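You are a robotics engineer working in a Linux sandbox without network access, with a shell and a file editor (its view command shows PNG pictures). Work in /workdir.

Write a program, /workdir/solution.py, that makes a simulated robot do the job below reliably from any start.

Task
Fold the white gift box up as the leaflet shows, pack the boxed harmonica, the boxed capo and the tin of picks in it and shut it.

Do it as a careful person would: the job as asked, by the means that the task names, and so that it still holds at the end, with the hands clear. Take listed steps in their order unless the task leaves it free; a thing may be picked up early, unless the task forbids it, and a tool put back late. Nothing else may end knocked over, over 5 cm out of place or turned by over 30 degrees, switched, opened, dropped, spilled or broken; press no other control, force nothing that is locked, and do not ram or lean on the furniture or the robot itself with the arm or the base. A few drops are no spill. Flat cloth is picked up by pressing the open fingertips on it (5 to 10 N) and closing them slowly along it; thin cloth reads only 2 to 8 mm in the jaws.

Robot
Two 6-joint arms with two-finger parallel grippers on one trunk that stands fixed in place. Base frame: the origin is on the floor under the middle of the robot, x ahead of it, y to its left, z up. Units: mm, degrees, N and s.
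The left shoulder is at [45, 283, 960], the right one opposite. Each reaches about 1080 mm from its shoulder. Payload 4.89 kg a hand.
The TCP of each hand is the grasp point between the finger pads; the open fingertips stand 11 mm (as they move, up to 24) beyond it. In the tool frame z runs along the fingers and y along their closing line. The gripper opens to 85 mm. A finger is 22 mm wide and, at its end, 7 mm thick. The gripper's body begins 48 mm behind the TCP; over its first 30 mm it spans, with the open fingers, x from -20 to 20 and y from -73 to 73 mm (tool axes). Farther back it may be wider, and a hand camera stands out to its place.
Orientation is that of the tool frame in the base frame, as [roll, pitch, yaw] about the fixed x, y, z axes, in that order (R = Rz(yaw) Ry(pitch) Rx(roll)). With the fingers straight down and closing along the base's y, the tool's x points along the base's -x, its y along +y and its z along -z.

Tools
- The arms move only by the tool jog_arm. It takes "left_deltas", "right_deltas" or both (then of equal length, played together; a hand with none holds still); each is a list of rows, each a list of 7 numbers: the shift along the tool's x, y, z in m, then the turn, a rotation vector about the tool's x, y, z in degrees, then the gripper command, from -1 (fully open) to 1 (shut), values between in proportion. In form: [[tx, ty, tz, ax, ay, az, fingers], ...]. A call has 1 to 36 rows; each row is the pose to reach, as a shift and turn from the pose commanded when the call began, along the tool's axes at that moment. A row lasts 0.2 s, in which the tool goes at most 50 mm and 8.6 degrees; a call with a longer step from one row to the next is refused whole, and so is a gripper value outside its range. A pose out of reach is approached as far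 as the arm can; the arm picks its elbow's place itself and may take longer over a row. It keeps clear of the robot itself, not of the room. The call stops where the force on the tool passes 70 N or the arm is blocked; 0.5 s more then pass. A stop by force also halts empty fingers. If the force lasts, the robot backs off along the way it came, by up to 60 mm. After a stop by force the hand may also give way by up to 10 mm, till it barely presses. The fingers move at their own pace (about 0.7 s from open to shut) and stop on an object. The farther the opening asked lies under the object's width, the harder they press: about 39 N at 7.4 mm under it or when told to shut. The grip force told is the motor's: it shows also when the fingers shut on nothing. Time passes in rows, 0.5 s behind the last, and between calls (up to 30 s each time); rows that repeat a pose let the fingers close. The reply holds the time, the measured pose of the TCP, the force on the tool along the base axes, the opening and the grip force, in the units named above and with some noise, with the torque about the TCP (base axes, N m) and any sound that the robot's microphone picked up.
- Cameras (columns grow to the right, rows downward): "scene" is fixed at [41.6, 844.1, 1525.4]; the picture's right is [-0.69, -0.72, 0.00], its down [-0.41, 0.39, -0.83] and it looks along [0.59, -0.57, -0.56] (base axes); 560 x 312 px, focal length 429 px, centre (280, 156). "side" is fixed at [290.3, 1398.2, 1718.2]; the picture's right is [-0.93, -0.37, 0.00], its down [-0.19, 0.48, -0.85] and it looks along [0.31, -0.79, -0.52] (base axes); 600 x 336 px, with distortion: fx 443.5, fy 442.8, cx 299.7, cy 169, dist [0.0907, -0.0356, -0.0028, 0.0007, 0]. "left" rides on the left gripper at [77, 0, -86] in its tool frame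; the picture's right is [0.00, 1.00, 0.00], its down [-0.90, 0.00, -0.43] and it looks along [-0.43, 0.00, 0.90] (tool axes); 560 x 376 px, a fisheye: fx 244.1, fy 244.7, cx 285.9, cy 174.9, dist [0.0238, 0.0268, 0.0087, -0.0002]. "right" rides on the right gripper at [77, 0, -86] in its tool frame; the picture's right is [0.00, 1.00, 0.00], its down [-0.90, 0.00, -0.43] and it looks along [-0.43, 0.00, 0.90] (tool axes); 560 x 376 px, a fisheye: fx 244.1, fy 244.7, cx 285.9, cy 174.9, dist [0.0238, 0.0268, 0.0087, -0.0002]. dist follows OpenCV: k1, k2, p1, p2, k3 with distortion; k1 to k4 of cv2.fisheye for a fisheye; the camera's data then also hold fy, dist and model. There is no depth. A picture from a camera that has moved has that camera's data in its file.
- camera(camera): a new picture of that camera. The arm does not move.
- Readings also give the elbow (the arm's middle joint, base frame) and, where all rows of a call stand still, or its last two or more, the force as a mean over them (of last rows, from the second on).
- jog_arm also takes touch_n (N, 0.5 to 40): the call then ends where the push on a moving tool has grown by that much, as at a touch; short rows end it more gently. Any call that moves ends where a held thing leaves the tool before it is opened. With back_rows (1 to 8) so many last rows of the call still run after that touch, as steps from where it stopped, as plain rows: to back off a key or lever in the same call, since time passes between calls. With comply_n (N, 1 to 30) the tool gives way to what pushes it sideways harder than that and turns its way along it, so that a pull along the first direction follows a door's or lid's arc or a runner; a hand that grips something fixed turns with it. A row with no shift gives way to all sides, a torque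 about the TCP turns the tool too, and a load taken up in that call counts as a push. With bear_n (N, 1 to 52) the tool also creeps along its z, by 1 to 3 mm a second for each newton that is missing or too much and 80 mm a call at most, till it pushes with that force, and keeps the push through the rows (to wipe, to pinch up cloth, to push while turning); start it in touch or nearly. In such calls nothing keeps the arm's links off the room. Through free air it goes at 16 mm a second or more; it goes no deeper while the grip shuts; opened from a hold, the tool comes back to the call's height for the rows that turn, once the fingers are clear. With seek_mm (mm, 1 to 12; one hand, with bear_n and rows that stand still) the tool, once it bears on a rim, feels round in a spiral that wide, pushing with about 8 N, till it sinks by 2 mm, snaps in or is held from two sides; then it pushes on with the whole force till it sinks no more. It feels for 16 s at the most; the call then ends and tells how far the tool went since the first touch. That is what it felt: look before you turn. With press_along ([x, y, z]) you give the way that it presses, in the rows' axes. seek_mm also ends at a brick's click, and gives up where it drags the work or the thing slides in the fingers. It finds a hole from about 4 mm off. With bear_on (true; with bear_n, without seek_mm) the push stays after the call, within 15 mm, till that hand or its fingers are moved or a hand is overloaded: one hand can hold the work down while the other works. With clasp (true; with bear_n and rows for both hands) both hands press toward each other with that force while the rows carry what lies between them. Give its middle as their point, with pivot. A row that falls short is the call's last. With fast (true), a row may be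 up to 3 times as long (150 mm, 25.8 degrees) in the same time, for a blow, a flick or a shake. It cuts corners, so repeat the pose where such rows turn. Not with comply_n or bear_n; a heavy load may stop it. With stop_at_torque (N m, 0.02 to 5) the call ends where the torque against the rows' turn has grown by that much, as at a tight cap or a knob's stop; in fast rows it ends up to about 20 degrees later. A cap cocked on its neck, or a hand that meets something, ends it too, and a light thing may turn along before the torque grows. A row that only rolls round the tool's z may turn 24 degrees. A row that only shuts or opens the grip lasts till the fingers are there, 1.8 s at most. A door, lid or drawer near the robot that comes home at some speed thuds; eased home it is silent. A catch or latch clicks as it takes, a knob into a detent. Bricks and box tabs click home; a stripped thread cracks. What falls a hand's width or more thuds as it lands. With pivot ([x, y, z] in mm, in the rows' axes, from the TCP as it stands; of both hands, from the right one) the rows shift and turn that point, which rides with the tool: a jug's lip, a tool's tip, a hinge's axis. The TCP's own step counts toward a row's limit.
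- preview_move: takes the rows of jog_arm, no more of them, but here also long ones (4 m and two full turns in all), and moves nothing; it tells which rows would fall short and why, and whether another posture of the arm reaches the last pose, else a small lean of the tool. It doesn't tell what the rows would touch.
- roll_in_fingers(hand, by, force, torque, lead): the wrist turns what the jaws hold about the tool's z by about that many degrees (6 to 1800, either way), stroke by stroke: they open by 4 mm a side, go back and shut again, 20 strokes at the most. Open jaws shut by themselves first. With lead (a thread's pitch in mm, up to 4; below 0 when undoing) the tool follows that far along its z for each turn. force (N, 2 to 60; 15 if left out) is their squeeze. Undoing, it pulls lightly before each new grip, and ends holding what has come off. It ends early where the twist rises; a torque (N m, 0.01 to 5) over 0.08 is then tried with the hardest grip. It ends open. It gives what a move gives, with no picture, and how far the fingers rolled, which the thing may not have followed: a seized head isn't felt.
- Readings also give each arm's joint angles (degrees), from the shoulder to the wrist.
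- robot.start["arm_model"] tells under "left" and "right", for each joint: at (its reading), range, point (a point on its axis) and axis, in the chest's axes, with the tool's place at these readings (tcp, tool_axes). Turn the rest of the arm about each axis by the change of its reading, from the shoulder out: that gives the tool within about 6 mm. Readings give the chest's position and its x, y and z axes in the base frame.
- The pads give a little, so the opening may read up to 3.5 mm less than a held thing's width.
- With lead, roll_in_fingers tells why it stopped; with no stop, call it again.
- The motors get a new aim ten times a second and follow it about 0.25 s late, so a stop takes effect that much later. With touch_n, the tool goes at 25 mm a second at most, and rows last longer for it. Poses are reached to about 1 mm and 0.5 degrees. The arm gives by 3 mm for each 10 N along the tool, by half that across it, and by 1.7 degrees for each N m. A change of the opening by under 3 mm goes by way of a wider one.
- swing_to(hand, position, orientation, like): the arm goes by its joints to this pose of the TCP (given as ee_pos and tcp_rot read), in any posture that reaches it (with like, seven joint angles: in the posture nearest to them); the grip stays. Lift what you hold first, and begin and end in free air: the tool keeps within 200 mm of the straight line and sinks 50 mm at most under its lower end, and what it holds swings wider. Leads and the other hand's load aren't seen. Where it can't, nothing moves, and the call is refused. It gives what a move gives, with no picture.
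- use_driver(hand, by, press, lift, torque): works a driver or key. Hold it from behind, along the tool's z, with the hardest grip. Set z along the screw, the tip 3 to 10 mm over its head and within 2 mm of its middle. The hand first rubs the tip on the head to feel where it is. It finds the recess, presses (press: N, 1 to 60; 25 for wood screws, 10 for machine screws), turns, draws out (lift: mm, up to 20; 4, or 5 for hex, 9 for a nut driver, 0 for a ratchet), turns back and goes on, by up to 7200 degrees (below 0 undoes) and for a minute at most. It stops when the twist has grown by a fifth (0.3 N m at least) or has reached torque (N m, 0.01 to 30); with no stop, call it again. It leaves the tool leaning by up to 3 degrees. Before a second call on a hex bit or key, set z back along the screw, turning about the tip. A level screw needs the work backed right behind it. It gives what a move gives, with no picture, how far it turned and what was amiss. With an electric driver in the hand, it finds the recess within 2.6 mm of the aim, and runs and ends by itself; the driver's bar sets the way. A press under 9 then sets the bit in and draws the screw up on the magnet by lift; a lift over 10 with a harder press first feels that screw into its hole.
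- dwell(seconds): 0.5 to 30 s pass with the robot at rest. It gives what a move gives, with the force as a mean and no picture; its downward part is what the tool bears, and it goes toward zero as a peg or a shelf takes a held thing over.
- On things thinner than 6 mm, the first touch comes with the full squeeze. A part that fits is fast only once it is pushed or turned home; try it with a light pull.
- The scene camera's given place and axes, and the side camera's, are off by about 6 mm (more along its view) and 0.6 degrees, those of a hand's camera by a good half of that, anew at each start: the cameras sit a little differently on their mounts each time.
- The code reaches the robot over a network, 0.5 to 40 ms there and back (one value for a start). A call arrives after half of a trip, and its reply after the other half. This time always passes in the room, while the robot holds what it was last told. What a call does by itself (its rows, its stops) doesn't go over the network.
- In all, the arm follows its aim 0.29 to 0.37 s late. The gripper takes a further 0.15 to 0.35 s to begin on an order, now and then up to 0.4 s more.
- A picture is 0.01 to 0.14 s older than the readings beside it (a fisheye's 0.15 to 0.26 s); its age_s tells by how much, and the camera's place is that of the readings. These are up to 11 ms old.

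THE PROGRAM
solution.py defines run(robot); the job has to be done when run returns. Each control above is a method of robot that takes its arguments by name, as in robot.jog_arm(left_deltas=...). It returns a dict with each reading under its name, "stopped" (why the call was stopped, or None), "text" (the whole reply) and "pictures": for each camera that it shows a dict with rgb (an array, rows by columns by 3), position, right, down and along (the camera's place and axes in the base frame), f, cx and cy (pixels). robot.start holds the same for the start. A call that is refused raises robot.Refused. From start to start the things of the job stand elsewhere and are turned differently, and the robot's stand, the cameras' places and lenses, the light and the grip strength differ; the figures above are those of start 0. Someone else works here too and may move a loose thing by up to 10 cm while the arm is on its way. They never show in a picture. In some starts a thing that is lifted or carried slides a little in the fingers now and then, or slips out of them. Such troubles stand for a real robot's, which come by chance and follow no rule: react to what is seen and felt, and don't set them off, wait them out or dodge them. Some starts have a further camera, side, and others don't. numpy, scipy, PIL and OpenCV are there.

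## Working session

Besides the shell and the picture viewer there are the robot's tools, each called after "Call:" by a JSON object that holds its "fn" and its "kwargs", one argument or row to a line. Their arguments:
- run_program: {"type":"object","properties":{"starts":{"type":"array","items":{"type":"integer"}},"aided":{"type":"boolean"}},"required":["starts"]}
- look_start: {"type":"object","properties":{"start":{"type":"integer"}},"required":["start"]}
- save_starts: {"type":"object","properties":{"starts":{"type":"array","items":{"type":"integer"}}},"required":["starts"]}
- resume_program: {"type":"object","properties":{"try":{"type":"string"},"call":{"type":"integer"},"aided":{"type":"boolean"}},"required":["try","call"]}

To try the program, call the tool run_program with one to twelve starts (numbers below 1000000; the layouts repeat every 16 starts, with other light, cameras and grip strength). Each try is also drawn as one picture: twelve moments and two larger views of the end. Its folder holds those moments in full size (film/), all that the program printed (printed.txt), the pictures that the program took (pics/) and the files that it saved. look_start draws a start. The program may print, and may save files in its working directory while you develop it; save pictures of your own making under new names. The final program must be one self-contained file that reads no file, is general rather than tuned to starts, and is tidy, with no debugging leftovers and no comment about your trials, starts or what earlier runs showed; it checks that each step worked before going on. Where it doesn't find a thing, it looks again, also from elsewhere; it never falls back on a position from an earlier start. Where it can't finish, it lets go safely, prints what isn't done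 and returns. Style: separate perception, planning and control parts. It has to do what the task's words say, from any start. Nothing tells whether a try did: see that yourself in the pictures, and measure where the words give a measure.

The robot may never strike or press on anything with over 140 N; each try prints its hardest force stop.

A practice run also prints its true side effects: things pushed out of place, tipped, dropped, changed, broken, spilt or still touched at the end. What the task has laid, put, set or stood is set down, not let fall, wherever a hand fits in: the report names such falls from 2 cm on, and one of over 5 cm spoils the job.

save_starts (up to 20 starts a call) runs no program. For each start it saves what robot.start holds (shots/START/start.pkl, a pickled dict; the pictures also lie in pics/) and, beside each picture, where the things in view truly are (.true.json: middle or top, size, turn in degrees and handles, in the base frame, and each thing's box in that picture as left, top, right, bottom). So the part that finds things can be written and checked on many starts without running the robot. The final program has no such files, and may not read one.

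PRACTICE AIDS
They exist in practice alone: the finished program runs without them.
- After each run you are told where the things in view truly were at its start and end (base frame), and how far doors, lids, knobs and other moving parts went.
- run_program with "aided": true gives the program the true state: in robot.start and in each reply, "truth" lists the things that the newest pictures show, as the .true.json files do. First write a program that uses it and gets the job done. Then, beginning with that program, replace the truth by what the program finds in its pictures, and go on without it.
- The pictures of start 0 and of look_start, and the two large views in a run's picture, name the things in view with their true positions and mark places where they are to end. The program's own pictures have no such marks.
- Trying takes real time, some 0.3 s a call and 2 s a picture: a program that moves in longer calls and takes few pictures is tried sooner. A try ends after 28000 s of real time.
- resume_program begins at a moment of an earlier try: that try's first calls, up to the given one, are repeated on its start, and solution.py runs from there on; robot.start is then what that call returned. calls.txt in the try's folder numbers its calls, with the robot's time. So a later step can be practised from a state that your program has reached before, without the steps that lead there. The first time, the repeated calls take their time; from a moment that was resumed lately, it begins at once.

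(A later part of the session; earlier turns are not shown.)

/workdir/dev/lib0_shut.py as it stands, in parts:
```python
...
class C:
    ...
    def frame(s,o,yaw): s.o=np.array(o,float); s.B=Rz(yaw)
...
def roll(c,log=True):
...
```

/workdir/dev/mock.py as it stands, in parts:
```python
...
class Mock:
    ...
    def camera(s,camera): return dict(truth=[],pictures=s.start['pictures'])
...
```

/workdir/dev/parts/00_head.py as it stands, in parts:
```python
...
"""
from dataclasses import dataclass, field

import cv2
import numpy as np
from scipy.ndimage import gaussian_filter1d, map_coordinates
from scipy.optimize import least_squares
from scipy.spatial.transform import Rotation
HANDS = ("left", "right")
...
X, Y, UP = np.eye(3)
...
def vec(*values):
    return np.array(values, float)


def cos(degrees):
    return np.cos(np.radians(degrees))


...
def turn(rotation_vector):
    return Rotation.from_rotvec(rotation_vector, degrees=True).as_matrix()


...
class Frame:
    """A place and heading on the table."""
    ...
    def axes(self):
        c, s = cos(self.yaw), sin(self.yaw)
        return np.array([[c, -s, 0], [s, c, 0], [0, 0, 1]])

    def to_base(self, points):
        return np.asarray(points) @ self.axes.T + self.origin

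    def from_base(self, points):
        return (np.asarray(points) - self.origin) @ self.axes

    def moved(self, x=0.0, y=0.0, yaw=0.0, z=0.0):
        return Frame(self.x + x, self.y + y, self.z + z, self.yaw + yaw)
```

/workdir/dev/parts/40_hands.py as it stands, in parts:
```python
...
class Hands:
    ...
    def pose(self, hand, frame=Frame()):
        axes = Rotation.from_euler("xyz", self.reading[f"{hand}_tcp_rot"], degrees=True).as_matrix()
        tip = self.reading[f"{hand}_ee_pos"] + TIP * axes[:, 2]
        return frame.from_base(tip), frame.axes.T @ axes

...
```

```bash
cd /workdir; cat > dev/parts/10_shapes.py <<'E'
# ---------------------------------------------------------------------------- shapes

CARD = 2.8
NEAR, FAR = -1, 1
FRONT, BACK = -1, 1


@dataclass(frozen=True)
class Panel:
    """A piece of the flat blank: what it hangs on, a point of that crease, the way out, its outline."""

    parent: str
    crease: tuple
    outward: tuple
    outline: tuple


def paired(part, side):
    return f"{'near' if side == NEAR else 'far'} {part}"


def ear_of(side, end):
    return paired("front ear" if end == FRONT else "back ear", side)


def blank_panels():
    def symmetric(*half):
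        return (*half, *((-x, y) for x, y in half[::-1]))

    panels = {
        "floor": Panel("", (0, 0), (0, 1), symmetric((81.5, -86.5), (81.5, 86.5))),
        "front wall": Panel("floor", (0, -86.5), (0, -1), symmetric((81, -86.5), (81, -139.5))),
        "wall top": Panel("front wall", (0, -139.5), (0, -1), symmetric((79, -139.5), (79, -146.3))),
        "inner wall": Panel("wall top", (0, -146.3), (0, -1), symmetric(
            (77, -146.3), (74.5, -196), (60, -196), (60, -199), (27, -199), (27, -196))),
        "back wall": Panel("floor", (0, 86.5), (0, 1), symmetric((79.7, 86.5), (79.7, 139.7))),
        "lid": Panel("back wall", (0, 139.7), (0, 1), symmetric((77, 139.7), (77, 302.8))),
        "flap": Panel("lid", (0, 302.8), (0, 1), symmetric((71, 302.8), (60, 347))),
    }
    wing = ((77, 148), (94, 153), (107, 163), (116, 177), (121, 195), (121, 279), (77, 296))
    ear = ((83, 83), (130, 83), (130, 125), (120, 143), (83, 143))
    for side in (NEAR, FAR):
        panels[paired("side", side)] = Panel("floor", (81.5 * side, 0), (side, 0), tuple(
            (x * side, y) for x, y in ((81.5, -83), (132.7, -83), (132.7, 83), (81.5, 83))))
        panels[paired("wing", side)] = Panel("lid", (77 * side, 237), (side, 0), tuple((x * side, y) for x, y in wing))
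        for end in (FRONT, BACK):
            panels[ear_of(side, end)] = Panel(paired("side", side), (106.5 * side, 83 * end), (0, end), tuple(
                (x * side, y * end) for x, y in ear))
    return panels


PANELS = blank_panels()


@dataclass
class Box:
    """Where the box stands and how far each crease is folded."""

    frame: Frame
    angles: dict = field(default_factory=dict)

    def with_angles(self, angles):
        return Box(self.frame, {**self.angles, **angles})

    def placement(self, name):
        """Rotation and shift that take a panel's middle plane from the flat blank into the box frame."""
        panel = PANELS[name]
        if not panel.parent:
            return np.eye(3), CARD / 2 * UP
        rotation, shift = self.placement(panel.parent)
        fold = turn(self.angles.get(name, 0) * np.cross(vec(*panel.outward, 0), UP))
        crease = vec(*panel.crease, 0)
        return rotation @ fold, shift + rotation @ (crease - fold @ crease)

    def spot(self, name, reach):
        """The point of a panel at this reach from its crease, and its outward and inside directions."""
        panel = PANELS[name]
        rotation, shift = self.placement(name)
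        outward = rotation @ vec(*panel.outward, 0)
        return rotation @ vec(*panel.crease, 0) + shift + reach * outward, outward, rotation[:, 2]


@dataclass(frozen=True)
class Item:
    """A thing to pack: width, length and height, and the hue of its wrapping in degrees."""

    name: str
    size: tuple
    hue: float


HARMONICA = Item("harmonica", (31, 105, 21), 358)
CAPO = Item("capo", (36, 75, 18), 45)
TIN = Item("tin of picks", (44, 44, 17), 185)


E
cat > dev/parts/20_seeing.py <<'E'
# ---------------------------------------------------------------------------- perception


class Picture:
    """A picture of a hand's fisheye camera. A mount is a correction to the camera's given pose."""

    def __init__(self, hand, data, mount=np.zeros(6)):
        self.hand, self.data = hand, data
        self.focal, self.centre = vec(data["f"], data["fy"]), vec(data["cx"], data["cy"])
        given = np.column_stack([data["right"], data["down"], data["along"]])
        self.position = data["position"] + given @ mount[:3]
        self.axes = given @ turn(mount[3:])

    def mounted(self, mount):
        other = Picture(self.hand, self.data, mount)
        other.__dict__.update({key: self.__dict__[key] for key in ("rgb", "light") if key in self.__dict__})
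        return other

    @cached_property
    def rgb(self):
        return np.asarray(self.data["rgb"], np.float32)

    @cached_property
    def light(self):
        return self.rgb.mean(axis=2)

    def project(self, points):
        local = (np.asarray(points) - self.position) @ self.axes
        radius = np.hypot(local[..., 0], local[..., 1]) + 1e-9
        angle = np.arctan2(radius, local[..., 2])
        bent = angle * np.polyval([*self.data["dist"][::-1], 1], np.minimum(angle, 1.3) ** 2)
        return self.centre + self.focal * local[..., :2] * (bent / radius)[..., None]

    def on_level(self, pixels, height):
        """The points at this height that the pixels show."""
        lens = np.array([[self.focal[0], 0, self.centre[0]], [0, self.focal[1], self.centre[1]], [0, 0, 1]])
        flat = cv2.fisheye.undistortPoints(np.reshape(pixels, (-1, 1, 2)).astype(float), lens, vec(*self.data["dist"]))
        rays = np.column_stack([flat[:, 0], np.ones(len(flat))]) @ self.axes.T
        return self.position + rays * ((height - self.position[2]) / rays[:, 2])[:, None]

    def colours_at(self, points):
        """Black where the picture does not show the point. The points form a grid."""
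        pixels = self.project(points).astype(np.float32)
        return cv2.remap(self.rgb, pixels[..., 0], pixels[..., 1], cv2.INTER_LINEAR)


def level_grid(xs, ys, height):
    return np.stack([*np.meshgrid(xs, ys, indexing="ij"), np.full((len(xs), len(ys)), height)], axis=-1)


class Blank:
    """The flat blank as a map of its panels and as points along its cut edges."""

    CORNER = vec(-150, -220)

    def __init__(self):
        self.map = np.zeros((590, 300), np.uint8)
        for number, panel in enumerate(PANELS.values(), 1):
            cv2.fillPoly(self.map, [np.round((panel.outline - self.CORNER) * 16).astype(np.int32)], number, shift=4)
        self.edges = {name: self._cut_edges(np.array(panel.outline, float)) for name, panel in PANELS.items()}

    def panel_at(self, points):
        """The number of the panel at each point, or 0."""
        cells = np.round(np.clip(points[..., :2] - self.CORNER, 0, (299, 589))).astype(int)
        return self.map[cells[..., 1], cells[..., 0]]

    def _cut_edges(self, outline):
        points, normals = [], []
        for start, end in zip(outline, np.roll(outline, -1, axis=0)):
            length = np.linalg.norm(end - start)
            along = (end - start) / length
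            count = int(length // 5)
            for place in length / 2 + 5 * (np.arange(count) - (count - 1) / 2):
                for normal in (vec(along[1], -along[0]), vec(-along[1], along[0])):
                    point = start + place * along
                    if not self.panel_at(point + np.outer((2, 4, 7), normal)).any():
                        points.append((*point, 0))
                        normals.append((*normal, 0))
        return np.reshape(points, (-1, 3)), np.reshape(normals, (-1, 3))


BLANK = Blank()


def find_blank(pictures):
    """The frame of the flat blank, to within a few mm, by sliding its shape over the table."""
    cell, half = 5, 62
    xs, ys = np.arange(150, 1450, cell), np.arange(-800, 800, cell)
    offsets = level_grid(*[np.arange(-half, half + 1) * cell] * 2, 0)
    middle = vec(0, 74, 0)
    shapes = {}
    for yaw in range(-180, 180, 4):
        inside = (BLANK.panel_at(Frame(yaw=yaw).from_base(offsets) + middle) > 0).astype(np.float32)
        rim = cv2.dilate(inside, np.ones((7, 7))) - inside
        core = inside - cv2.erode(inside, np.ones((7, 7)))
        shapes[yaw] = (core / core.sum() + inside / inside.sum()) / 2 - rim / rim.sum()
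    best = (0.5, None)
    for height in TABLE_HEIGHTS:
        lights = np.array([picture.colours_at(level_grid(xs, ys, height)).mean(axis=2) for picture in pictures])
        shown = lights > 45
        white = np.clip((lights / np.percentile(lights, 99) - 0.55) / 0.25, 0, 1)
        white = (white.sum(axis=0) / np.maximum(shown.sum(axis=0), 1)).astype(np.float32)
        for yaw, shape in shapes.items():
            _, score, _, (column, row) = cv2.minMaxLoc(cv2.matchTemplate(white, shape, cv2.TM_CCORR))
            if score > best[0]:
                best = (score, Frame(*Frame(xs[row + half], ys[column + half], height, yaw).to_base(-middle), yaw))
    return best[1]


def cut_edges(box, picture, names=PANELS):
    """Points on the cut edges of the faces that the camera sees, and their normals, in the box frame."""
    eye = box.frame.from_base(picture.position)
    places = {name: box.placement(name) for name in PANELS}
    all_points, all_normals = [np.empty((0, 3))], [np.empty((0, 3))]
    for name in names:
        rotation, shift = places[name]
        points, normals = BLANK.edges[name][0] @ rotation.T + shift, BLANK.edges[name][1] @ rotation.T
        facing = (eye - points) @ rotation[:, 2] / np.linalg.norm(eye - points, axis=1)
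        points = points + np.outer(np.sign(facing), rotation[:, 2]) * CARD / 2
        seen = np.abs(facing) > 0.12
        for number, (other, (rotation, shift)) in enumerate(places.items(), 1):
            start, end = (points - shift) @ rotation, (eye - shift) @ rotation
            share = start[:, 2] / (start[:, 2] - end[2] + 1e-9)
            crossing = start + share[:, None] * (end - start)
            seen &= (other == name) | (share < 0.01) | (share > 1) | (BLANK.panel_at(crossing) != number)
        all_points.append(points[seen])
        all_normals.append(normals[seen])
    return np.vstack(all_points), np.vstack(all_normals)


def edge_profiles(box, picture, points, normals, reach):
    """How steeply the light falls across each edge point, in half pixels from -reach to reach."""
    pixels = picture.project(box.frame.to_base(points))
    outward = picture.project(box.frame.to_base(points + normals)) - pixels
    along = picture.project(box.frame.to_base(points + edge_directions(box, picture, points, normals))) - pixels
    return pixels, outward, along
E
echo ok
```

```text
ok
```

```bash
cd /workdir; python3 - <<'E'
s=open('dev/parts/00_head.py').read()
s=s.replace("from dataclasses import dataclass, field\n","from dataclasses import dataclass, field\nfrom functools import cached_property\n")
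s=s.replace("from scipy.ndimage import gaussian_filter1d, map_coordinates\n","from scipy.ndimage import gaussian_filter1d\n")
open('dev/parts/00_head.py','w').write(s)
E
cat > dev/parts/20_seeing.py <<'E'
# ---------------------------------------------------------------------------- perception

TABLE_HEIGHTS = range(680, 821, 20)
MOUNT_SPREAD = vec(3.5, 3.5, 3.5, 0.4, 0.4, 0.4)


class Picture:
    """A picture of a hand's fisheye camera."""

    def __init__(self, hand, data):
        self.hand = hand
        self.rgb = np.asarray(data["rgb"], np.float32)
        self.light = self.rgb.mean(axis=2)
        self.focal, self.centre, self.bend = vec(data["f"], data["fy"]), vec(data["cx"], data["cy"]), vec(*data["dist"])
        self.given = vec(*data["position"]), np.column_stack([data["right"], data["down"], data["along"]])
        self.position, self.axes = self.given

    def set_mount(self, mount):
        """Correct the camera's given pose by a shift and a turn in its own axes."""
        position, axes = self.given
        self.position, self.axes = position + axes @ mount[:3], axes @ turn(mount[3:])

    def project(self, points):
        local = (np.asarray(points) - self.position) @ self.axes
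        radius = np.hypot(local[..., 0], local[..., 1]) + 1e-9
        angle = np.arctan2(radius, local[..., 2])
        bent = angle * np.polyval([*self.bend[::-1], 1], np.minimum(angle, 1.3) ** 2)
        return self.centre + self.focal * local[..., :2] * (bent / radius)[..., None]

    def on_level(self, pixels, height):
        """The points at this height that the pixels show."""
        lens = np.array([[self.focal[0], 0, self.centre[0]], [0, self.focal[1], self.centre[1]], [0, 0, 1]])
        flat = cv2.fisheye.undistortPoints(np.reshape(pixels, (-1, 1, 2)).astype(float), lens, self.bend)
        rays = np.column_stack([flat[:, 0], np.ones(len(flat))]) @ self.axes.T
        return self.position + rays * ((height - self.position[2]) / rays[:, 2])[:, None]


def sampled(image, pixels):
    """The image at a grid of pixels, black outside of it."""
    pixels = pixels.astype(np.float32)
    return cv2.remap(image, pixels[..., 0], pixels[..., 1], cv2.INTER_LINEAR)


def level_grid(xs, ys, height):
    return np.stack([*np.meshgrid(xs, ys, indexing="ij"), np.full((len(xs), len(ys)), height)], axis=-1)


class Blank:
    """The flat blank as a map of its panels and as points along their rims."""

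    CORNER = vec(-150, -220)

    def __init__(self):
        self.map = np.full((590, 300), -1, np.int16)
        for number, panel in enumerate(PANELS.values()):
            cv2.fillPoly(self.map, [np.round((panel.outline - self.CORNER) * 16).astype(np.int32)], number, shift=4)
        rims = [(number, *rim) for number, panel in enumerate(PANELS.values()) for rim in self._rim(panel)]
        self.panel, self.point, self.outward = map(np.array, zip(*rims))
        beyond = self.point[:, None] + self.outward[:, None] * vec(2, 4, 7)[:, None]
        self.is_cut = (self.panel_at(beyond) < 0).all(axis=1)

    def panel_at(self, points):
        """The number of the panel at each point, or -1."""
        cells = np.round(np.clip(points[..., :2] - self.CORNER, 0, (299, 589))).astype(int)
        return self.map[cells[..., 1], cells[..., 0]]

    @staticmethod
    def _rim(panel):
        corners = np.array([(*corner, 0) for corner in panel.outline], float)
        following = np.roll(corners, -1, axis=0)
        winding = np.sign(np.cross(corners, following)[:, 2].sum())
        for start, end in zip(corners, following):
            length = np.linalg.norm(end - start)
            along, count = (end - start) / length, int((length - 2) // 5)
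            for place in length / 2 + 5 * (np.arange(count) - (count - 1) / 2):
                yield start + place * along, winding * np.cross(along, UP)


BLANK = Blank()


def find_blank(pictures):
    """The frame of the flat blank to within a few mm, by sliding its shape over the table."""
    cell, half, middle = 6, 52, vec(0, 74, 0)
    xs, ys = np.arange(150, 1450, cell), np.arange(-800, 800, cell)
    offsets = level_grid(*[np.arange(-half, half + 1) * cell] * 2, 0)
    shapes = {}
    for yaw in range(-180, 180, 4):
        inside = (BLANK.panel_at(Frame(yaw=yaw).from_base(offsets) + middle) >= 0).astype(np.float32)
        outer = cv2.dilate(inside, np.ones((5, 5))) - inside
        inner = inside - cv2.erode(inside, np.ones((5, 5)))
        shapes[yaw] = (inner / inner.sum() + inside / inside.sum()) / 2 - outer / outer.sum()
    best_score, best = 0.45, None
    for height in TABLE_HEIGHTS:
        lights = np.array([sampled(p.light, p.project(level_grid(xs, ys, height))) for p in pictures])
        white = np.clip((lights / np.percentile(lights, 99) - 0.55) / 0.25, 0, 1)
        white = (white.sum(axis=0) / np.maximum((lights > 50).sum(axis=0), 1)).astype(np.float32)
        for yaw, shape in shapes.items():
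            _, score, _, (column, row) = cv2.minMaxLoc(cv2.matchTemplate(white, shape, cv2.TM_CCORR))
            if score > best_score:
                origin = Frame(xs[row + half], ys[column + half], height, yaw).to_base(-middle)
                best_score, best = score, Frame(*origin, yaw)
    return best


class Edges:
    """The rims of a box at which a picture should go from white card to something darker."""

    def __init__(self, box, picture, names=PANELS):
        self.picture = picture
        rotations, shifts = box.placements()
        eye = box.frame.from_base(picture.position)
        chosen = np.flatnonzero(np.isin(BLANK.panel, [list(PANELS).index(name) for name in names]))
        panel = BLANK.panel[chosen]
        sight = unit(np.einsum("nij,ni->nj", rotations[panel], eye - shifts[panel]) - BLANK.point[chosen])
        flat = BLANK.point[chosen] + np.outer(np.sign(sight[:, 2]), UP) * CARD / 2
        outward = BLANK.outward[chosen]

        def crossings(points):
            """For each panel and point, where between the eye (0) and the point (1) the panel lies."""
            start = np.einsum("pij,pi->pj", rotations, eye - shifts)[:, None]
            end = np.einsum("pij,pni->pnj", rotations, box.place(panel, points) - shifts[:, None])
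            share = start[..., 2] / (start[..., 2] - end[..., 2] + 1e-9)
            met = BLANK.panel_at(start + share[..., None] * (end - start)) == np.arange(len(PANELS))[:, None]
            return np.where(met & (share > 0) & (np.arange(len(PANELS))[:, None] != panel), share, np.inf)

        hidden = (crossings(flat - 3 * outward) < 0.99).any(axis=0)
        on_table = np.isinf(crossings(flat + 5 * outward)).all(axis=0) & np.isinf(crossings(flat + 2.5 * outward)).all(axis=0)
        shows_cut = BLANK.is_cut[chosen] & ((sight * outward).sum(axis=1) > 0.5)
        keep = ~hidden & (on_table | shows_cut) & (np.abs(sight[:, 2]) > 0.12)
        self.panel, self.flat = panel[keep], flat[keep]
        self.start = self.pixels(box)
        along = self.pixels(box, np.cross(outward[keep], UP)) - self.start
        across = unit(along[:, ::-1] * (1, -1))
        self.across = across * np.sign((across * (self.pixels(box, outward[keep]) - self.start)).sum(axis=1))[:, None]

    def pixels(self, box, offset=0):
        return self.picture.project(box.frame.to_base(box.place(self.panel, self.flat + offset)))

    def steepness(self, reach):
        """The offsets in pixels across the rims, and the share by which the light falls at each."""
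        offsets = np.arange(-reach - 4, reach + 4.1, 0.5)
        if not len(self.panel):
            return offsets[8:-8], np.zeros((0, len(offsets) - 16))
        light = sampled(self.picture.light, self.start[:, None] + self.across[:, None] * offsets[:, None])
        fall = -4 * gaussian_filter1d(light, 1.6, axis=1, order=1)[:, 8:-8]
        inside, outside = light[:, 4:-12], np.minimum(light[:, 12:-4], light[:, 16:])
        plausible = (inside > 90) & (outside > 0.2 * inside)
        return offsets[8:-8], np.where(plausible, fall / (light.max(axis=1, keepdims=True) + 20), 0)

    def search(self, reach):
        """Find each rim in the picture, within this many pixels."""
        offsets, fall = self.steepness(reach + 0.5)
        best = 1 + (np.minimum(fall, 0.25) * (1 - 0.5 * (offsets / offsets[-1]) ** 2) + 0.3 * fall)[:, 1:-1].argmax(axis=1)
        before, peak, after = (fall[np.arange(len(best)), best + step] for step in (-1, 0, 1))
        self.found = (peak > 0.06) & (peak >= before) & (peak >= after) & (np.minimum(before, after) > 0)
        self.offset = offsets[best] + 0.25 * (after - before) / np.maximum(2 * peak - before - after, 1e-6)
        return self

    def misses(self, box):
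        """How many pixels the found rims lie outside of those of this box."""
        return (self.offset - ((self.pixels(box) - self.start) * self.across).sum(axis=1))[self.found]


def fit_edges(pictures, model, spread, reaches, names=PANELS):
    """Fit model(values) -> box to the pictures; the values lie about spread from zero.

    Gives the box and the share of its rims that it meets.
    """
    values = np.zeros(len(spread) + 1)
    spread = np.append(spread, 0.5)
    for reach in reaches:
        box = model(values[:-1])
        edges = [Edges(box, picture, names).search(reach) for picture in pictures]

        def misses(trial):
            box = model(trial[:-1])
            return np.concatenate([rims.misses(box) for rims in edges]) - trial[-1]

        def cost(trial):
            scale = 0.15 + reach / 8
            off = misses(trial) / scale
            return np.concatenate([0.5 * np.sign(off) * np.sqrt(np.log1p(off ** 2)), trial / spread])

        values = least_squares(cost, values, x_scale=spread, max_nfev=15).x
    met = (np.abs(misses(values)) < 1).sum() / max(sum(len(rims.panel) for rims in edges), 1)
    return model(values[:-1]), met


def calibrate(pictures, frame):
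    """Find the flat blank exactly, and with it how the two cameras sit on their hands."""
    mounts = {}

    def model(values):
        mounts.update(zip(HANDS, values[4:].reshape(2, 6)))
        for picture in pictures:
            picture.set_mount(mounts[picture.hand])
        return Box(frame.moved(*values[:4]))

    box, met = fit_edges(pictures, model, [10, 10, 3, 10, *MOUNT_SPREAD, *MOUNT_SPREAD], (14, 10, 6, 3, 2))
    return box, mounts, met


E
python3 - <<'E'
s=open('/workdir/dev/parts/10_shapes.py').read()
old=s[s.index("    def placement(self, name):"):s.index("@dataclass(frozen=True)\nclass Item")]
new='''    def placements(self):
        """For each panel, the rotation and shift that take it from the flat blank into the box frame."""
        if self._placements is None:
            placed = {"": (np.eye(3), CARD / 2 * UP)}
            for name, panel in PANELS.items():
                rotation, shift = placed[panel.parent]
                (x, y), crease = panel.outward, vec(*panel.crease, 0)
                fold = turn(self.angles.get(name, 0) * vec(y, -x, 0))
                placed[name] = rotation @ fold, shift + rotation @ (crease - fold @ crease)
            self._placements = tuple(map(np.array, zip(*map(placed.get, PANELS))))
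        return self._placements

    def place(self, numbers, points):
        """Where these points of the flat blank are, each on the panel of its number."""
        rotations, shifts = self.placements()
        return np.einsum("nij,nj->ni", rotations[numbers], points) + shifts[numbers]

    def spot(self, name, reach):
        """The point of a panel at this reach from its crease, the way out and the way its inside faces."""
        panel = PANELS[name]
        rotation, shift = (part[list(PANELS).index(name)] for part in self.placements())
        outward = rotation @ vec(*panel.outward, 0)
        return rotation @ vec(*panel.crease, 0) + shift + reach * outward, outward, rotation[:, 2]


'''
s=s.replace(old,new).replace("    angles: dict = field(default_factory=dict)\n","    angles: dict = field(default_factory=dict)\n    _placements: tuple = field(default=None, repr=False)\n")
open('/workdir/dev/parts/10_shapes.py','w').write(s)
s=open('/workdir/dev/parts/00_head.py').read()
s=s.replace("def cos(degrees):","def unit(vectors):\n    return vectors / (np.linalg.norm(vectors, axis=-1, keepdims=True) + 1e-12)\n\n\ndef cos(degrees):").replace("from functools import cached_property\n","")
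open('/workdir/dev/parts/00_head.py','w').write(s)
E
cat > dev/sol.py <<'E'
# loads the parts as a module
import glob,sys,types,pickle,json,numpy as np,cv2
def load(upto='99'):
    src=''.join(open(f).read() for f in sorted(glob.glob('/workdir/dev/parts/*.py')) if f.split('/')[-1][:2]<=upto)
    open('/tmp/parts_mod.py','w').write(src); sys.path.insert(0,'/tmp'); sys.dont_write_bytecode=True
    import parts_mod; return parts_mod
def pic(S,png):
    c=json.load(open(png[:-4]+'.json')); c['rgb']=cv2.imread(png)[:,:,::-1]
    return S.Picture('left' if 'left' in png.split('/')[-1] else 'right',c)
def draw(S,box,p,sc=2,names=None,reach=2):
    e=S.Edges(box,p,names or S.PANELS).search(reach); im=cv2.resize(p.rgb[:,:,::-1].astype(np.uint8),None,fx=sc,fy=sc,interpolation=cv2.INTER_CUBIC)
    for q,f,o in zip(e.start,e.found,e.offset):
        cv2.circle(im,tuple(((q+.5)*sc-.5).round().astype(int).tolist()),1,(0,0,255) if not f else (0,200,0) if abs(o)<1 else (255,0,255),-1)
    return im
def sheet(ims,cols,name='a'):
    h=max(i.shape[0] for i in ims); w=max(i.shape[1] for i in ims)
    ims=[cv2.copyMakeBorder(i,0,h-i.shape[0],0,w-i.shape[1],0) for i in ims]
    while len(ims)%cols: ims.append(ims[0]*0)
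    cv2.imwrite(f'/workdir/v/{name}.png',np.vstack([np.hstack(ims[i:i+cols]) for i in range(0,len(ims),cols)]))
def things(tr):
    tr=tr['things'] if isinstance(tr,dict) else tr
    return {t['name']:t for t in tr or []}
E
cat > /tmp/t1.py <<'E'
import sys; sys.path.insert(0,'/workdir/dev')
from sol import *
import time
S=load('20'); np.set_printoptions(suppress=True,precision=2,linewidth=200)
res={}
for n in (0,1,5,9,13,15):
    v=pickle.load(open(f'/workdir/runs/039_start{n}/views.pkl','rb'))
    P=[(t,S.Picture(h,p)) for t,h,p,_,_ in v]; T=things(v[0][4])['white gift box']
    t0=time.time(); f=S.find_blank([p for t,p in P if t=='survey']); t1=time.time()
    print(n,T['centre'],T['yaw'],'coarse',np.array([f.x,f.y,f.z,f.yaw]),round(t1-t0,1))
    for tags in (('survey',0,1,2),('survey',0,1),('survey',0)):
        t1=time.time(); use=[p for t,p in P if t in tags]
        b,m,met=S.calibrate(use,f); g=b.frame
        print('   ',np.array([g.x,g.y,g.z,g.yaw]),m['left'],m['right'],round(met,2),round(time.time()-t1,1))
        if len(tags)==4:
            res[n]=(g,{h:x.copy() for h,x in m.items()})
            if n==1: sheet([draw(S,b,p,1.5) for p in use[:6]],2)
pickle.dump({n:((g.x,g.y,g.z,g.yaw),m) for n,(g,m) in res.items()},open('/tmp/cal.pkl','wb'))
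E
python3 /tmp/t1.py
```

```text
0 [833.0, -120.0, 741.0] 37.0 coarse [ 829.5  -115.87  760.     36.  ] 0.8
    [ 833.76 -120.23  739.26   37.03] [ 0.75 -1.08  3.12  0.07  0.25  0.03] [-4.42  0.75 -4.8   0.01 -0.26  0.01] 0.3 1.1
    [ 834.02 -120.31  739.19   37.1 ] [ 0.66 -0.47  3.47  0.12  0.25  0.03] [-5.98  0.3  -4.28 -0.06 -0.12 -0.01] 0.37 0.9
    [ 833.38 -120.79  739.61   36.85] [ 1.46 -0.54  3.53  0.02  0.11  0.22] [-6.78  1.05 -3.87  0.04 -0.06  0.21] 0.48 0.5
1 [846.0, -147.0, 741.0] 13.0 coarse [ 843.39 -146.38  740.     12.  ] 0.8
    [ 845.76 -147.54  740.38   13.1 ] [-1.17  0.14  1.66 -0.19 -0.25 -0.23] [-2.59 -1.55  6.68 -0.58  0.32 -0.05] 0.48 0.9
    [ 845.89 -147.7   740.63   13.15] [-1.4   0.83  1.46 -0.13 -0.23 -0.23] [-2.94 -1.38  6.38 -0.58  0.35 -0.09] 0.57 0.8
    [ 845.94 -147.58  744.12   13.11] [-0.45  1.05 -1.77 -0.29 -0.29 -0.19] [-3.31  0.89  2.65 -0.51  0.33 -0.07] 0.58 0.5
5 [774.0, -118.0, 741.0] 0.0 coarse [ 774. -118.  740.    0.] 0.8
    [ 774.59 -118.11  738.92   -0.29] [-0.4  -0.64 -2.64 -0.58  0.12  0.07] [-3.59  1.28 -2.15 -0.44  0.62 -0.17] 0.43 0.9
    [ 774.53 -118.16  738.71   -0.31] [-0.5  -0.84 -2.19 -0.61  0.12  0.1 ] [-3.26  0.97 -1.76 -0.46  0.59 -0.16] 0.52 0.7
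    [ 774.51 -118.33  739.72   -0.29] [-0.22  0.37 -2.67 -0.49  0.12  0.07] [-3.5   1.12 -2.53 -0.5   0.6  -0.21] 0.58 0.6
9 [833.0, -132.0, 741.0] 30.0 coarse [ 832.74 -133.34  740.     28.  ] 0.8
    [ 832.72 -131.88  739.75   29.62] [ 3.57 -1.1  -2.92  0.33 -0.31 -0.12] [-1.97  1.83 -4.8  -0.1   0.37  0.07] 0.44 1.0
    [ 832.85 -131.85  739.55   29.68] [ 3.41 -1.44 -2.72  0.31 -0.29 -0.18] [-2.03  2.2  -4.9  -0.08  0.39  0.01] 0.54 0.8
    [ 832.83 -132.46  737.91   29.56] [ 3.93 -1.98 -0.23  0.29 -0.37 -0.1 ] [-1.05  0.28 -3.77 -0.15  0.26  0.13] 0.6 0.5
13 [717.0, -162.0, 741.0] -29.0 coarse [ 715.26 -169.34  740.    -28.  ] 0.8
    [ 716.96 -162.82  739.08  -28.52] [ 0.55 -1.51  1.   -0.22  0.23  0.06] [ 2.28 -2.14  0.83 -0.26  0.2   0.07] 0.41 1.0
    [ 716.63 -162.68  739.77  -28.62] [ 0.85 -1.08  0.55 -0.24  0.18  0.13] [ 3.32 -1.53 -0.17 -0.21  0.08  0.1 ] 0.5 0.9
    [ 716.93 -162.81  739.35  -28.64] [ 1.39 -0.91  1.02 -0.21  0.14  0.07] [ 2.51 -1.93  1.39 -0.25  0.13  0.12] 0.58 0.6
15 [744.0, -63.0, 741.0] -24.0 coarse [743.9 -63.6 740.  -24. ] 0.8
    [745.14 -63.14 738.84 -23.83] [ 2.54  2.78 -4.65  0.14 -0.21 -0.29] [ 0.45 -1.71  2.38 -0.07  0.12 -0.21] 0.33 1.0
    [744.85 -63.33 739.24 -23.88] [ 2.27  3.69 -5.17  0.22 -0.2  -0.22] [ 1.19 -1.22  1.72 -0.01  0.03 -0.2 ] 0.41 0.7
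    [745.05 -63.68 736.81 -23.86] [ 2.25  3.89 -2.41  0.34 -0.22 -0.27] [ 0.17 -3.32  5.82 -0.14  0.15 -0.21] 0.6 0.6
```

View /workdir/v/a.png

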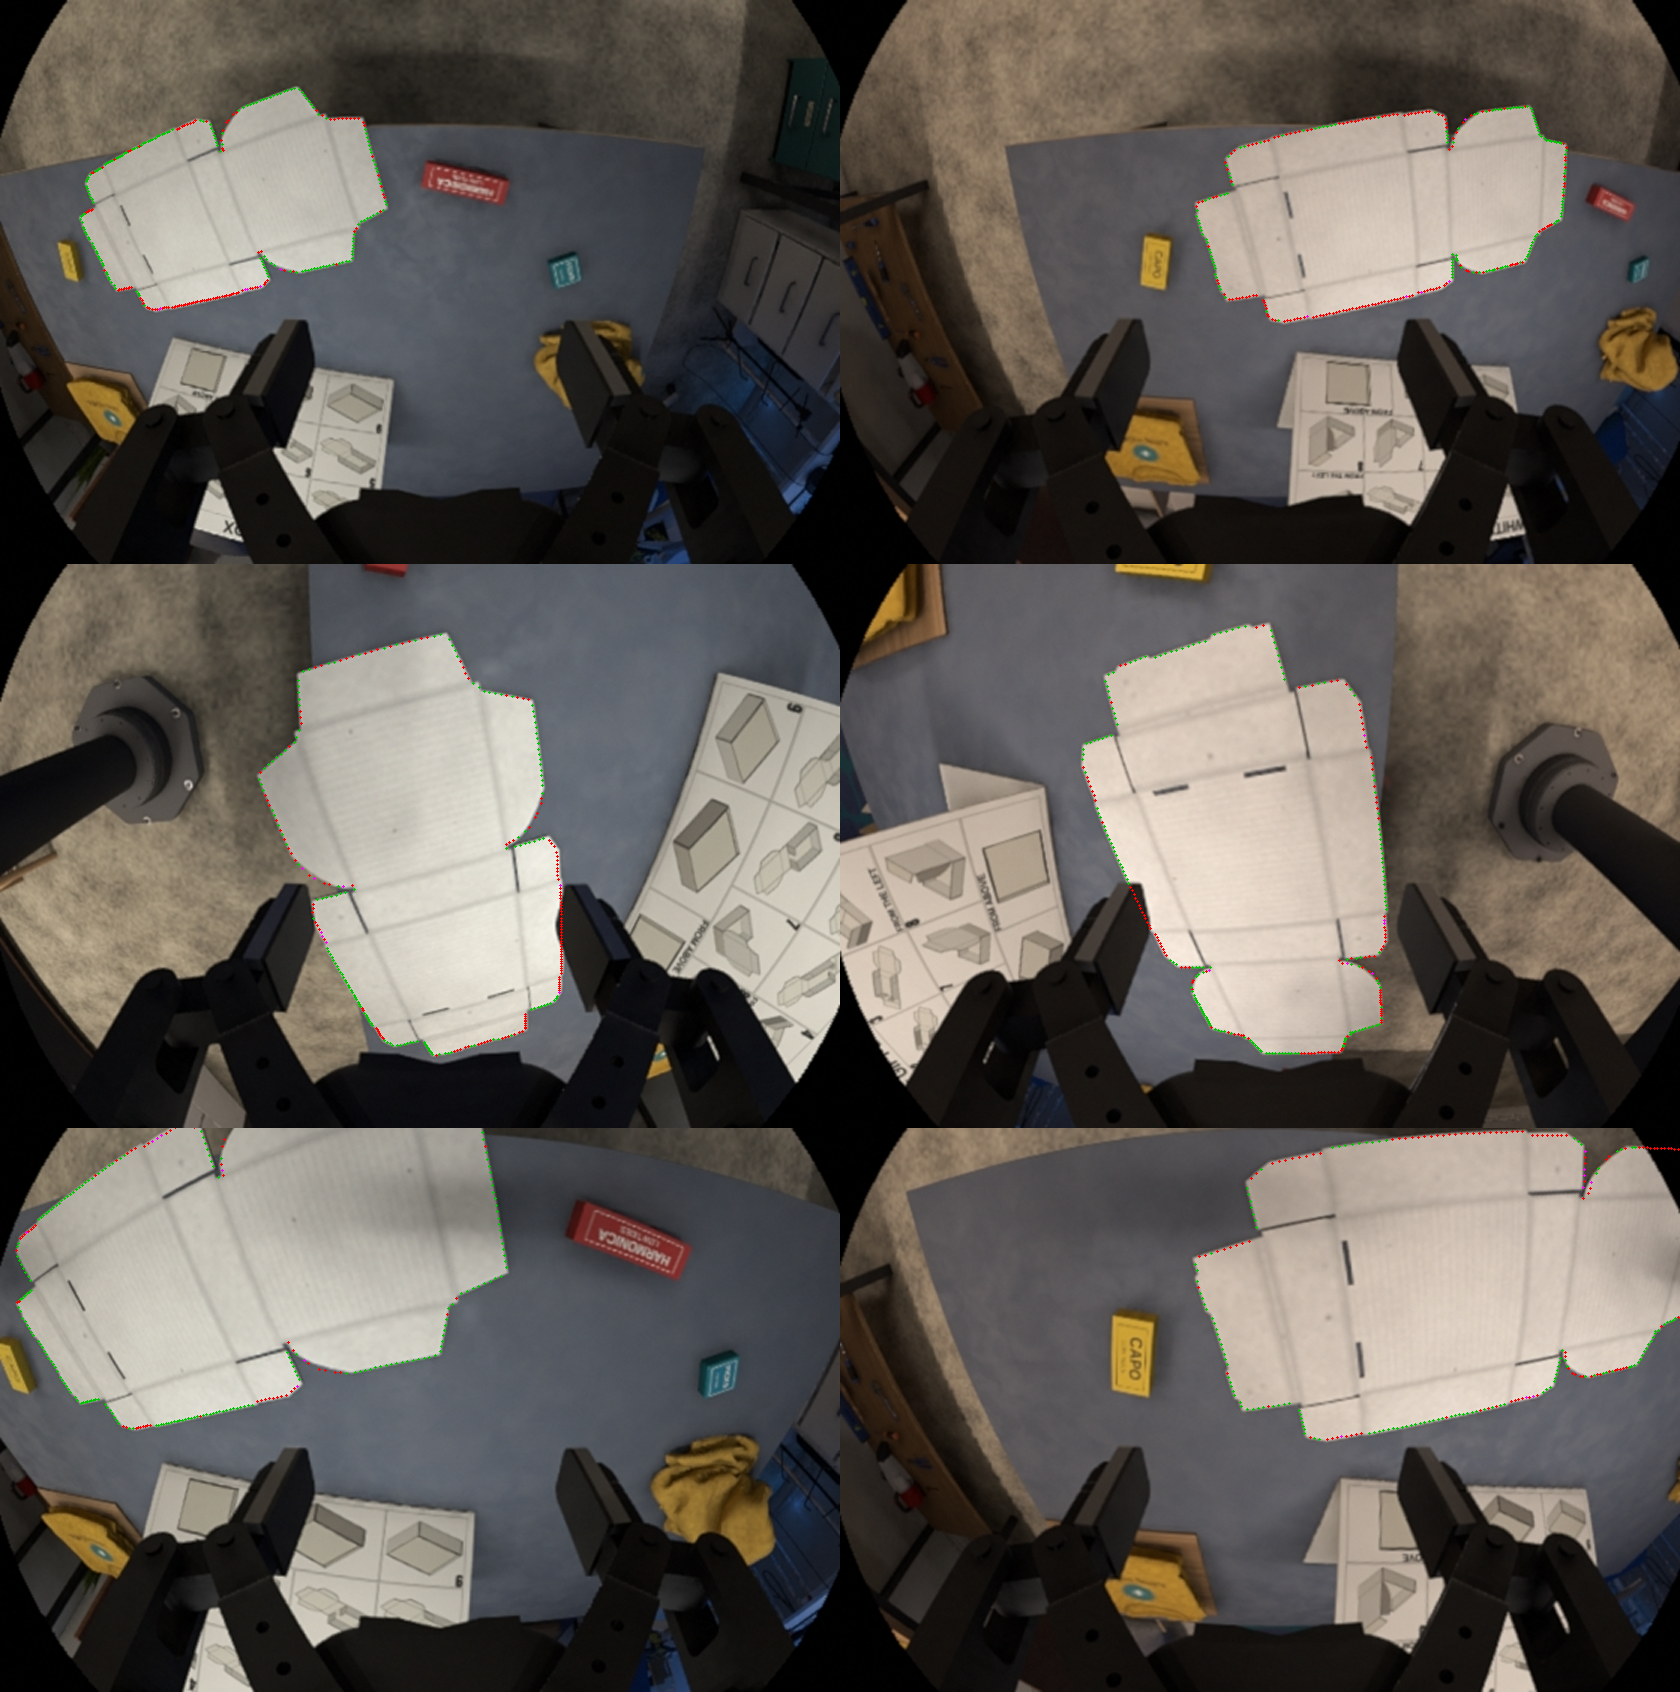

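```bash
cd /workdir; python3 - <<'E'
s=open('dev/parts/20_seeing.py').read()
old=s[s.index("        offsets, fall = self.steepness(reach + 0.5)"):s.index("        return self\n\n    def misses")]
new='''        offsets, fall = self.steepness(reach + 0.5)
        offsets, before, peak, after = offsets[1:-1], fall[:, :-2], fall[:, 1:-1], fall[:, 2:]
        is_peak = (peak > 0.06) & (peak >= before) & (peak >= after) & (np.minimum(before, after) > 0)
        merit = is_peak * (np.minimum(peak, 0.25) * (1 - 0.5 * (offsets / reach) ** 2) + 0.3 * peak)
        best = np.arange(len(merit)), merit.argmax(axis=1)
        self.found = is_peak[best]
        self.offset = (offsets + 0.25 * (after - before) / np.maximum(2 * peak - before - after, 1e-6))[best]
'''
s=s.replace(old,new); open('dev/parts/20_seeing.py','w').write(s)
E
cat > /tmp/t2.py <<'E'
import sys; sys.path.insert(0,'/workdir/dev')
from sol import *
S=load('20'); np.set_printoptions(suppress=True,precision=2,linewidth=200)
acc=[]; W=[]
for n in (0,1,5,9,13,15):
    v=pickle.load(open(f'/workdir/runs/039_start{n}/views.pkl','rb'))
    P=[(t,S.Picture(h,p)) for t,h,p,_,_ in v]; f=S.find_blank([p for t,p in P if t=='survey'])
    use=[p for t,p in P if t!='after']; b,m,met=S.calibrate(use,f); g=b.frame
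    print('   ',np.array([g.x,g.y,g.z,g.yaw]),m['left'],m['right'],round(met,2))
    for p in use[2:]:
        G=S.level_grid(np.arange(-150,150,.4),np.arange(-215,365,.4),2.8); Q=b.frame.to_base(G)
        im=S.sampled(p.rgb,p.project(Q)); d=np.linalg.norm(Q-p.position,axis=-1)
        l=im.mean(2); ok=(l>45)*(300/d)**8
        acc.append(im*ok[...,None]); W.append(ok)
im=sum(acc)/(sum(W)[...,None]+1e-9); im=np.clip(im,0,255).astype(np.uint8)[:,:,::-1].copy()
for p in S.PANELS.values():
    o=(np.array(p.outline)-(-150,-215))[:,::-1]/.4
    for a in o: cv2.circle(im,tuple(a.round().astype(int).tolist()),1,(0,0,255),-1)
for q,c in zip(S.BLANK.point,S.BLANK.is_cut):
    a=(q[:2]-(-150,-215))[::-1]/.4; im[int(round(a[1])),int(round(a[0]))]=(0,160,0) if c else (255,0,0)
cv2.imwrite('/workdir/v/a.png',im)
E
python3 /tmp/t2.py
```

```text
    [ 833.   -120.38  740.16   36.89] [ 0.9  -1.06  1.89 -0.01  0.16  0.16] [-5.92  1.82 -4.56  0.09 -0.11  0.06] 0.61
    [ 845.92 -147.59  738.97   13.1 ] [-1.25 -0.52  2.85 -0.21 -0.25 -0.19] [-2.44 -1.78  7.86 -0.52  0.3  -0.05] 0.69
    [ 774.39 -118.19  740.15   -0.29] [-0.47  0.37 -3.62 -0.48  0.13  0.07] [-3.59  1.88 -3.5  -0.43  0.62 -0.17] 0.63
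    [ 832.43 -131.99  740.98   29.56] [ 4.02 -0.76 -4.11  0.3  -0.36 -0.09] [-1.27  2.09 -6.54 -0.09  0.28  0.11] 0.6
    [ 717.16 -162.88  738.46  -28.48] [ 0.37 -1.95  1.58 -0.26  0.26  0.06] [ 1.77 -3.27  2.2  -0.38  0.29  0.07] 0.64
    [744.98 -63.46 739.42 -23.84] [ 2.46  3.33 -5.81  0.15 -0.2  -0.27] [-0.8  -2.77  2.54 -0.22  0.25 -0.17] 0.64
```

View /workdir/v/a.png

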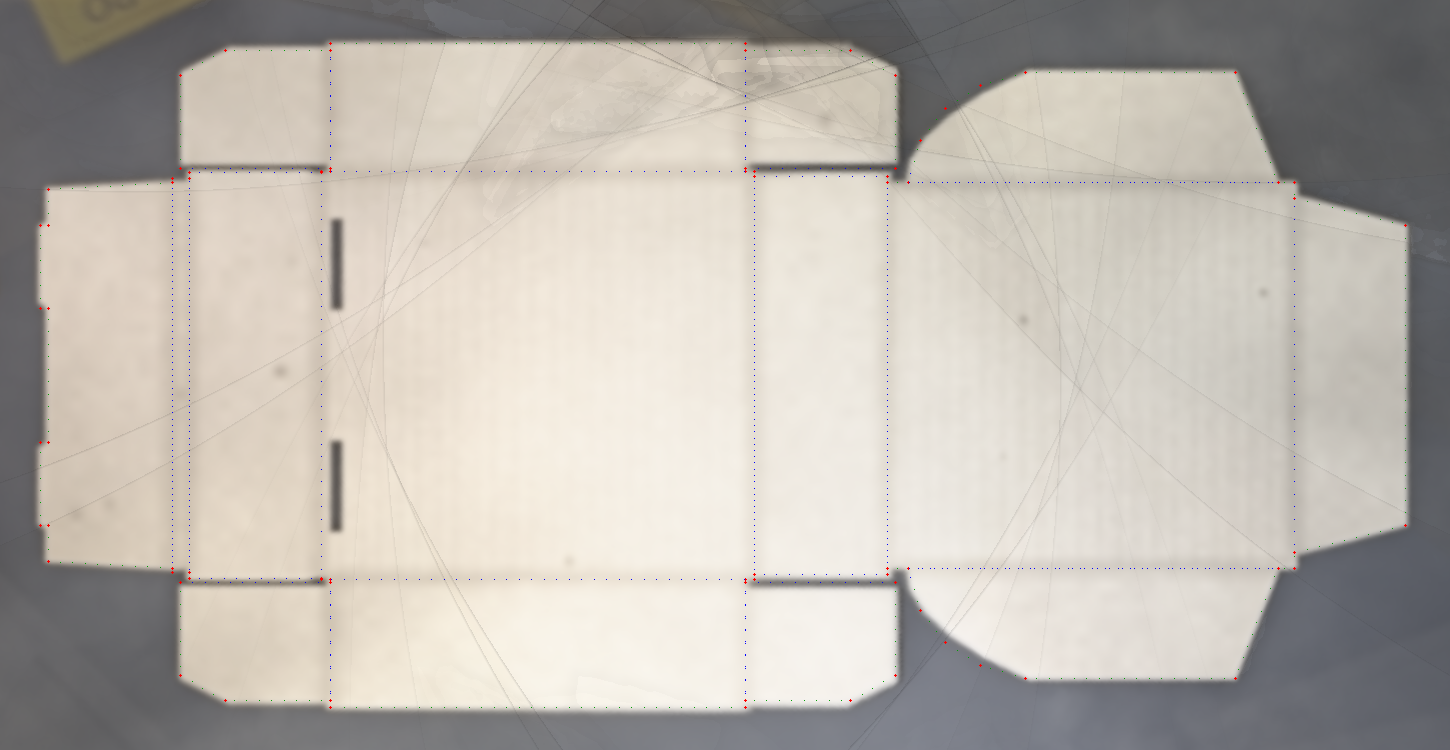

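```bash
cd /workdir; cat > /tmp/t3.py <<'E'
import sys; sys.path.insert(0,'/workdir/dev')
from sol import *
S=load('20'); np.set_printoptions(suppress=True,precision=2,linewidth=200)
import collections
R=collections.defaultdict(list); cal={}
for n in (0,1,5,9,13,15):
    v=pickle.load(open(f'/workdir/runs/039_start{n}/views.pkl','rb'))
    P=[(t,S.Picture(h,p)) for t,h,p,_,_ in v]; f=S.find_blank([p for t,p in P if t=='survey'])
    use=[p for t,p in P if t!='after']; b,m,met=S.calibrate(use,f); g=b.frame
    print('   ',np.array([g.x,g.y,g.z,g.yaw]),m['left'],m['right'],round(met,2))
    E=[S.Edges(b,p).search(3) for p in use]; bl=np.median(np.concatenate([e.misses(b) for e in E])); print('bloom',round(bl,2))
    cal[n]=((g.x,g.y,g.z,g.yaw),{h:x.copy() for h,x in m.items()})
    for e,p in zip(E[2:],use[2:]):
        d=np.linalg.norm(g.to_base(e.flat)-p.position,axis=1)
        for q,o,fo,dd in zip(e.flat,e.offset,e.found,d):
            if fo and dd<400: R[(round(abs(q[0])),round(q[1]))].append((o-bl)*dd/244)
pickle.dump(cal,open('/tmp/cal.pkl','wb'))
print(' '.join(f'{k[0]},{k[1]}:{np.median(x):+.1f}' for i,(k,x) in enumerate(sorted(R.items(),key=lambda a:(a[0][1],a[0][0]))) if i%2==0 or 140<k[1]<200))
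E
python3 /tmp/t3.py
```

```text
    [ 833.   -120.38  740.16   36.89] [ 0.9  -1.06  1.89 -0.01  0.16  0.16] [-5.92  1.82 -4.56  0.09 -0.11  0.06] 0.61
bloom 0.8
    [ 845.92 -147.59  738.97   13.1 ] [-1.25 -0.52  2.85 -0.21 -0.25 -0.19] [-2.44 -1.78  7.86 -0.52  0.3  -0.05] 0.69
bloom 0.51
    [ 774.39 -118.19  740.15   -0.29] [-0.47  0.37 -3.62 -0.48  0.13  0.07] [-3.59  1.88 -3.5  -0.43  0.62 -0.17] 0.63
bloom 0.53
    [ 832.43 -131.99  740.98   29.56] [ 4.02 -0.76 -4.11  0.3  -0.36 -0.09] [-1.27  2.09 -6.54 -0.09  0.28  0.11] 0.6
bloom 0.52
    [ 717.16 -162.88  738.46  -28.48] [ 0.37 -1.95  1.58 -0.26  0.26  0.06] [ 1.77 -3.27  2.2  -0.38  0.29  0.07] 0.64
bloom 0.59
    [744.98 -63.46 739.42 -23.84] [ 2.46  3.33 -5.81  0.15 -0.2  -0.27] [-0.8  -2.77  2.54 -0.22  0.25 -0.17] 0.64
bloom 0.75
31,-199:+0.1 41,-199:+0.1 51,-199:+0.1 2,-196:+0.2 12,-196:+0.2 22,-196:+0.2 70,-196:+0.2 75,-186:-0.0 75,-176:+0.0 76,-166:+0.1 77,-156:+0.1 86,-143:-0.6 96,-143:-0.6 106,-143:-0.6 116,-143:-0.5 125,-134:+0.3 130,-122:+0.7 130,-112:+0.7 130,-102:+0.8 130,-92:+0.8 133,-78:-0.1 133,-68:+0.0 133,-58:+0.0 133,-48:+0.1 133,-38:+0.1 133,-28:+0.2 133,-18:+0.1 133,-8:+0.2 133,2:+0.2 133,12:+0.2 133,22:+0.3 133,32:+0.3 133,42:+0.3 133,52:+0.4 133,62:+0.4 133,72:+0.6 130,86:+1.4 130,96:+1.5 130,106:+1.7 130,116:+1.7 127,130:+1.0 123,138:+1.5 86,143:-0.2 92,143:-0.1 96,143:-0.1 102,143:-0.1 106,143:-0.2 112,143:-0.1 116,143:-0.1 77,144:-0.1 77,149:+0.7 81,149:+0.5 86,150:+0.8 90,152:-0.5 99,156:-2.1 102,160:-3.0 110,168:-4.1 113,172:-4.1 117,181:-3.4 118,186:-2.3 120,191:-1.4 121,200:+0.0 121,210:+0.1 121,220:+0.0 121,230:+0.0 121,240:-0.1 121,250:-0.0 121,260:-0.0 121,270:+0.0 118,280:-0.3 108,284:-0.2 99,288:-0.1 90,291:-0.0 80,295:+0.1 72,303:+0.5 69,313:+0.4 66,322:+0.2 64,332:+0.0 61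,342:-0.1 5,347:+0.1 15,347:+0.1 25,347:+0.1 35,347:+0.1 45,347:+0.1 55,347:+0.1
```

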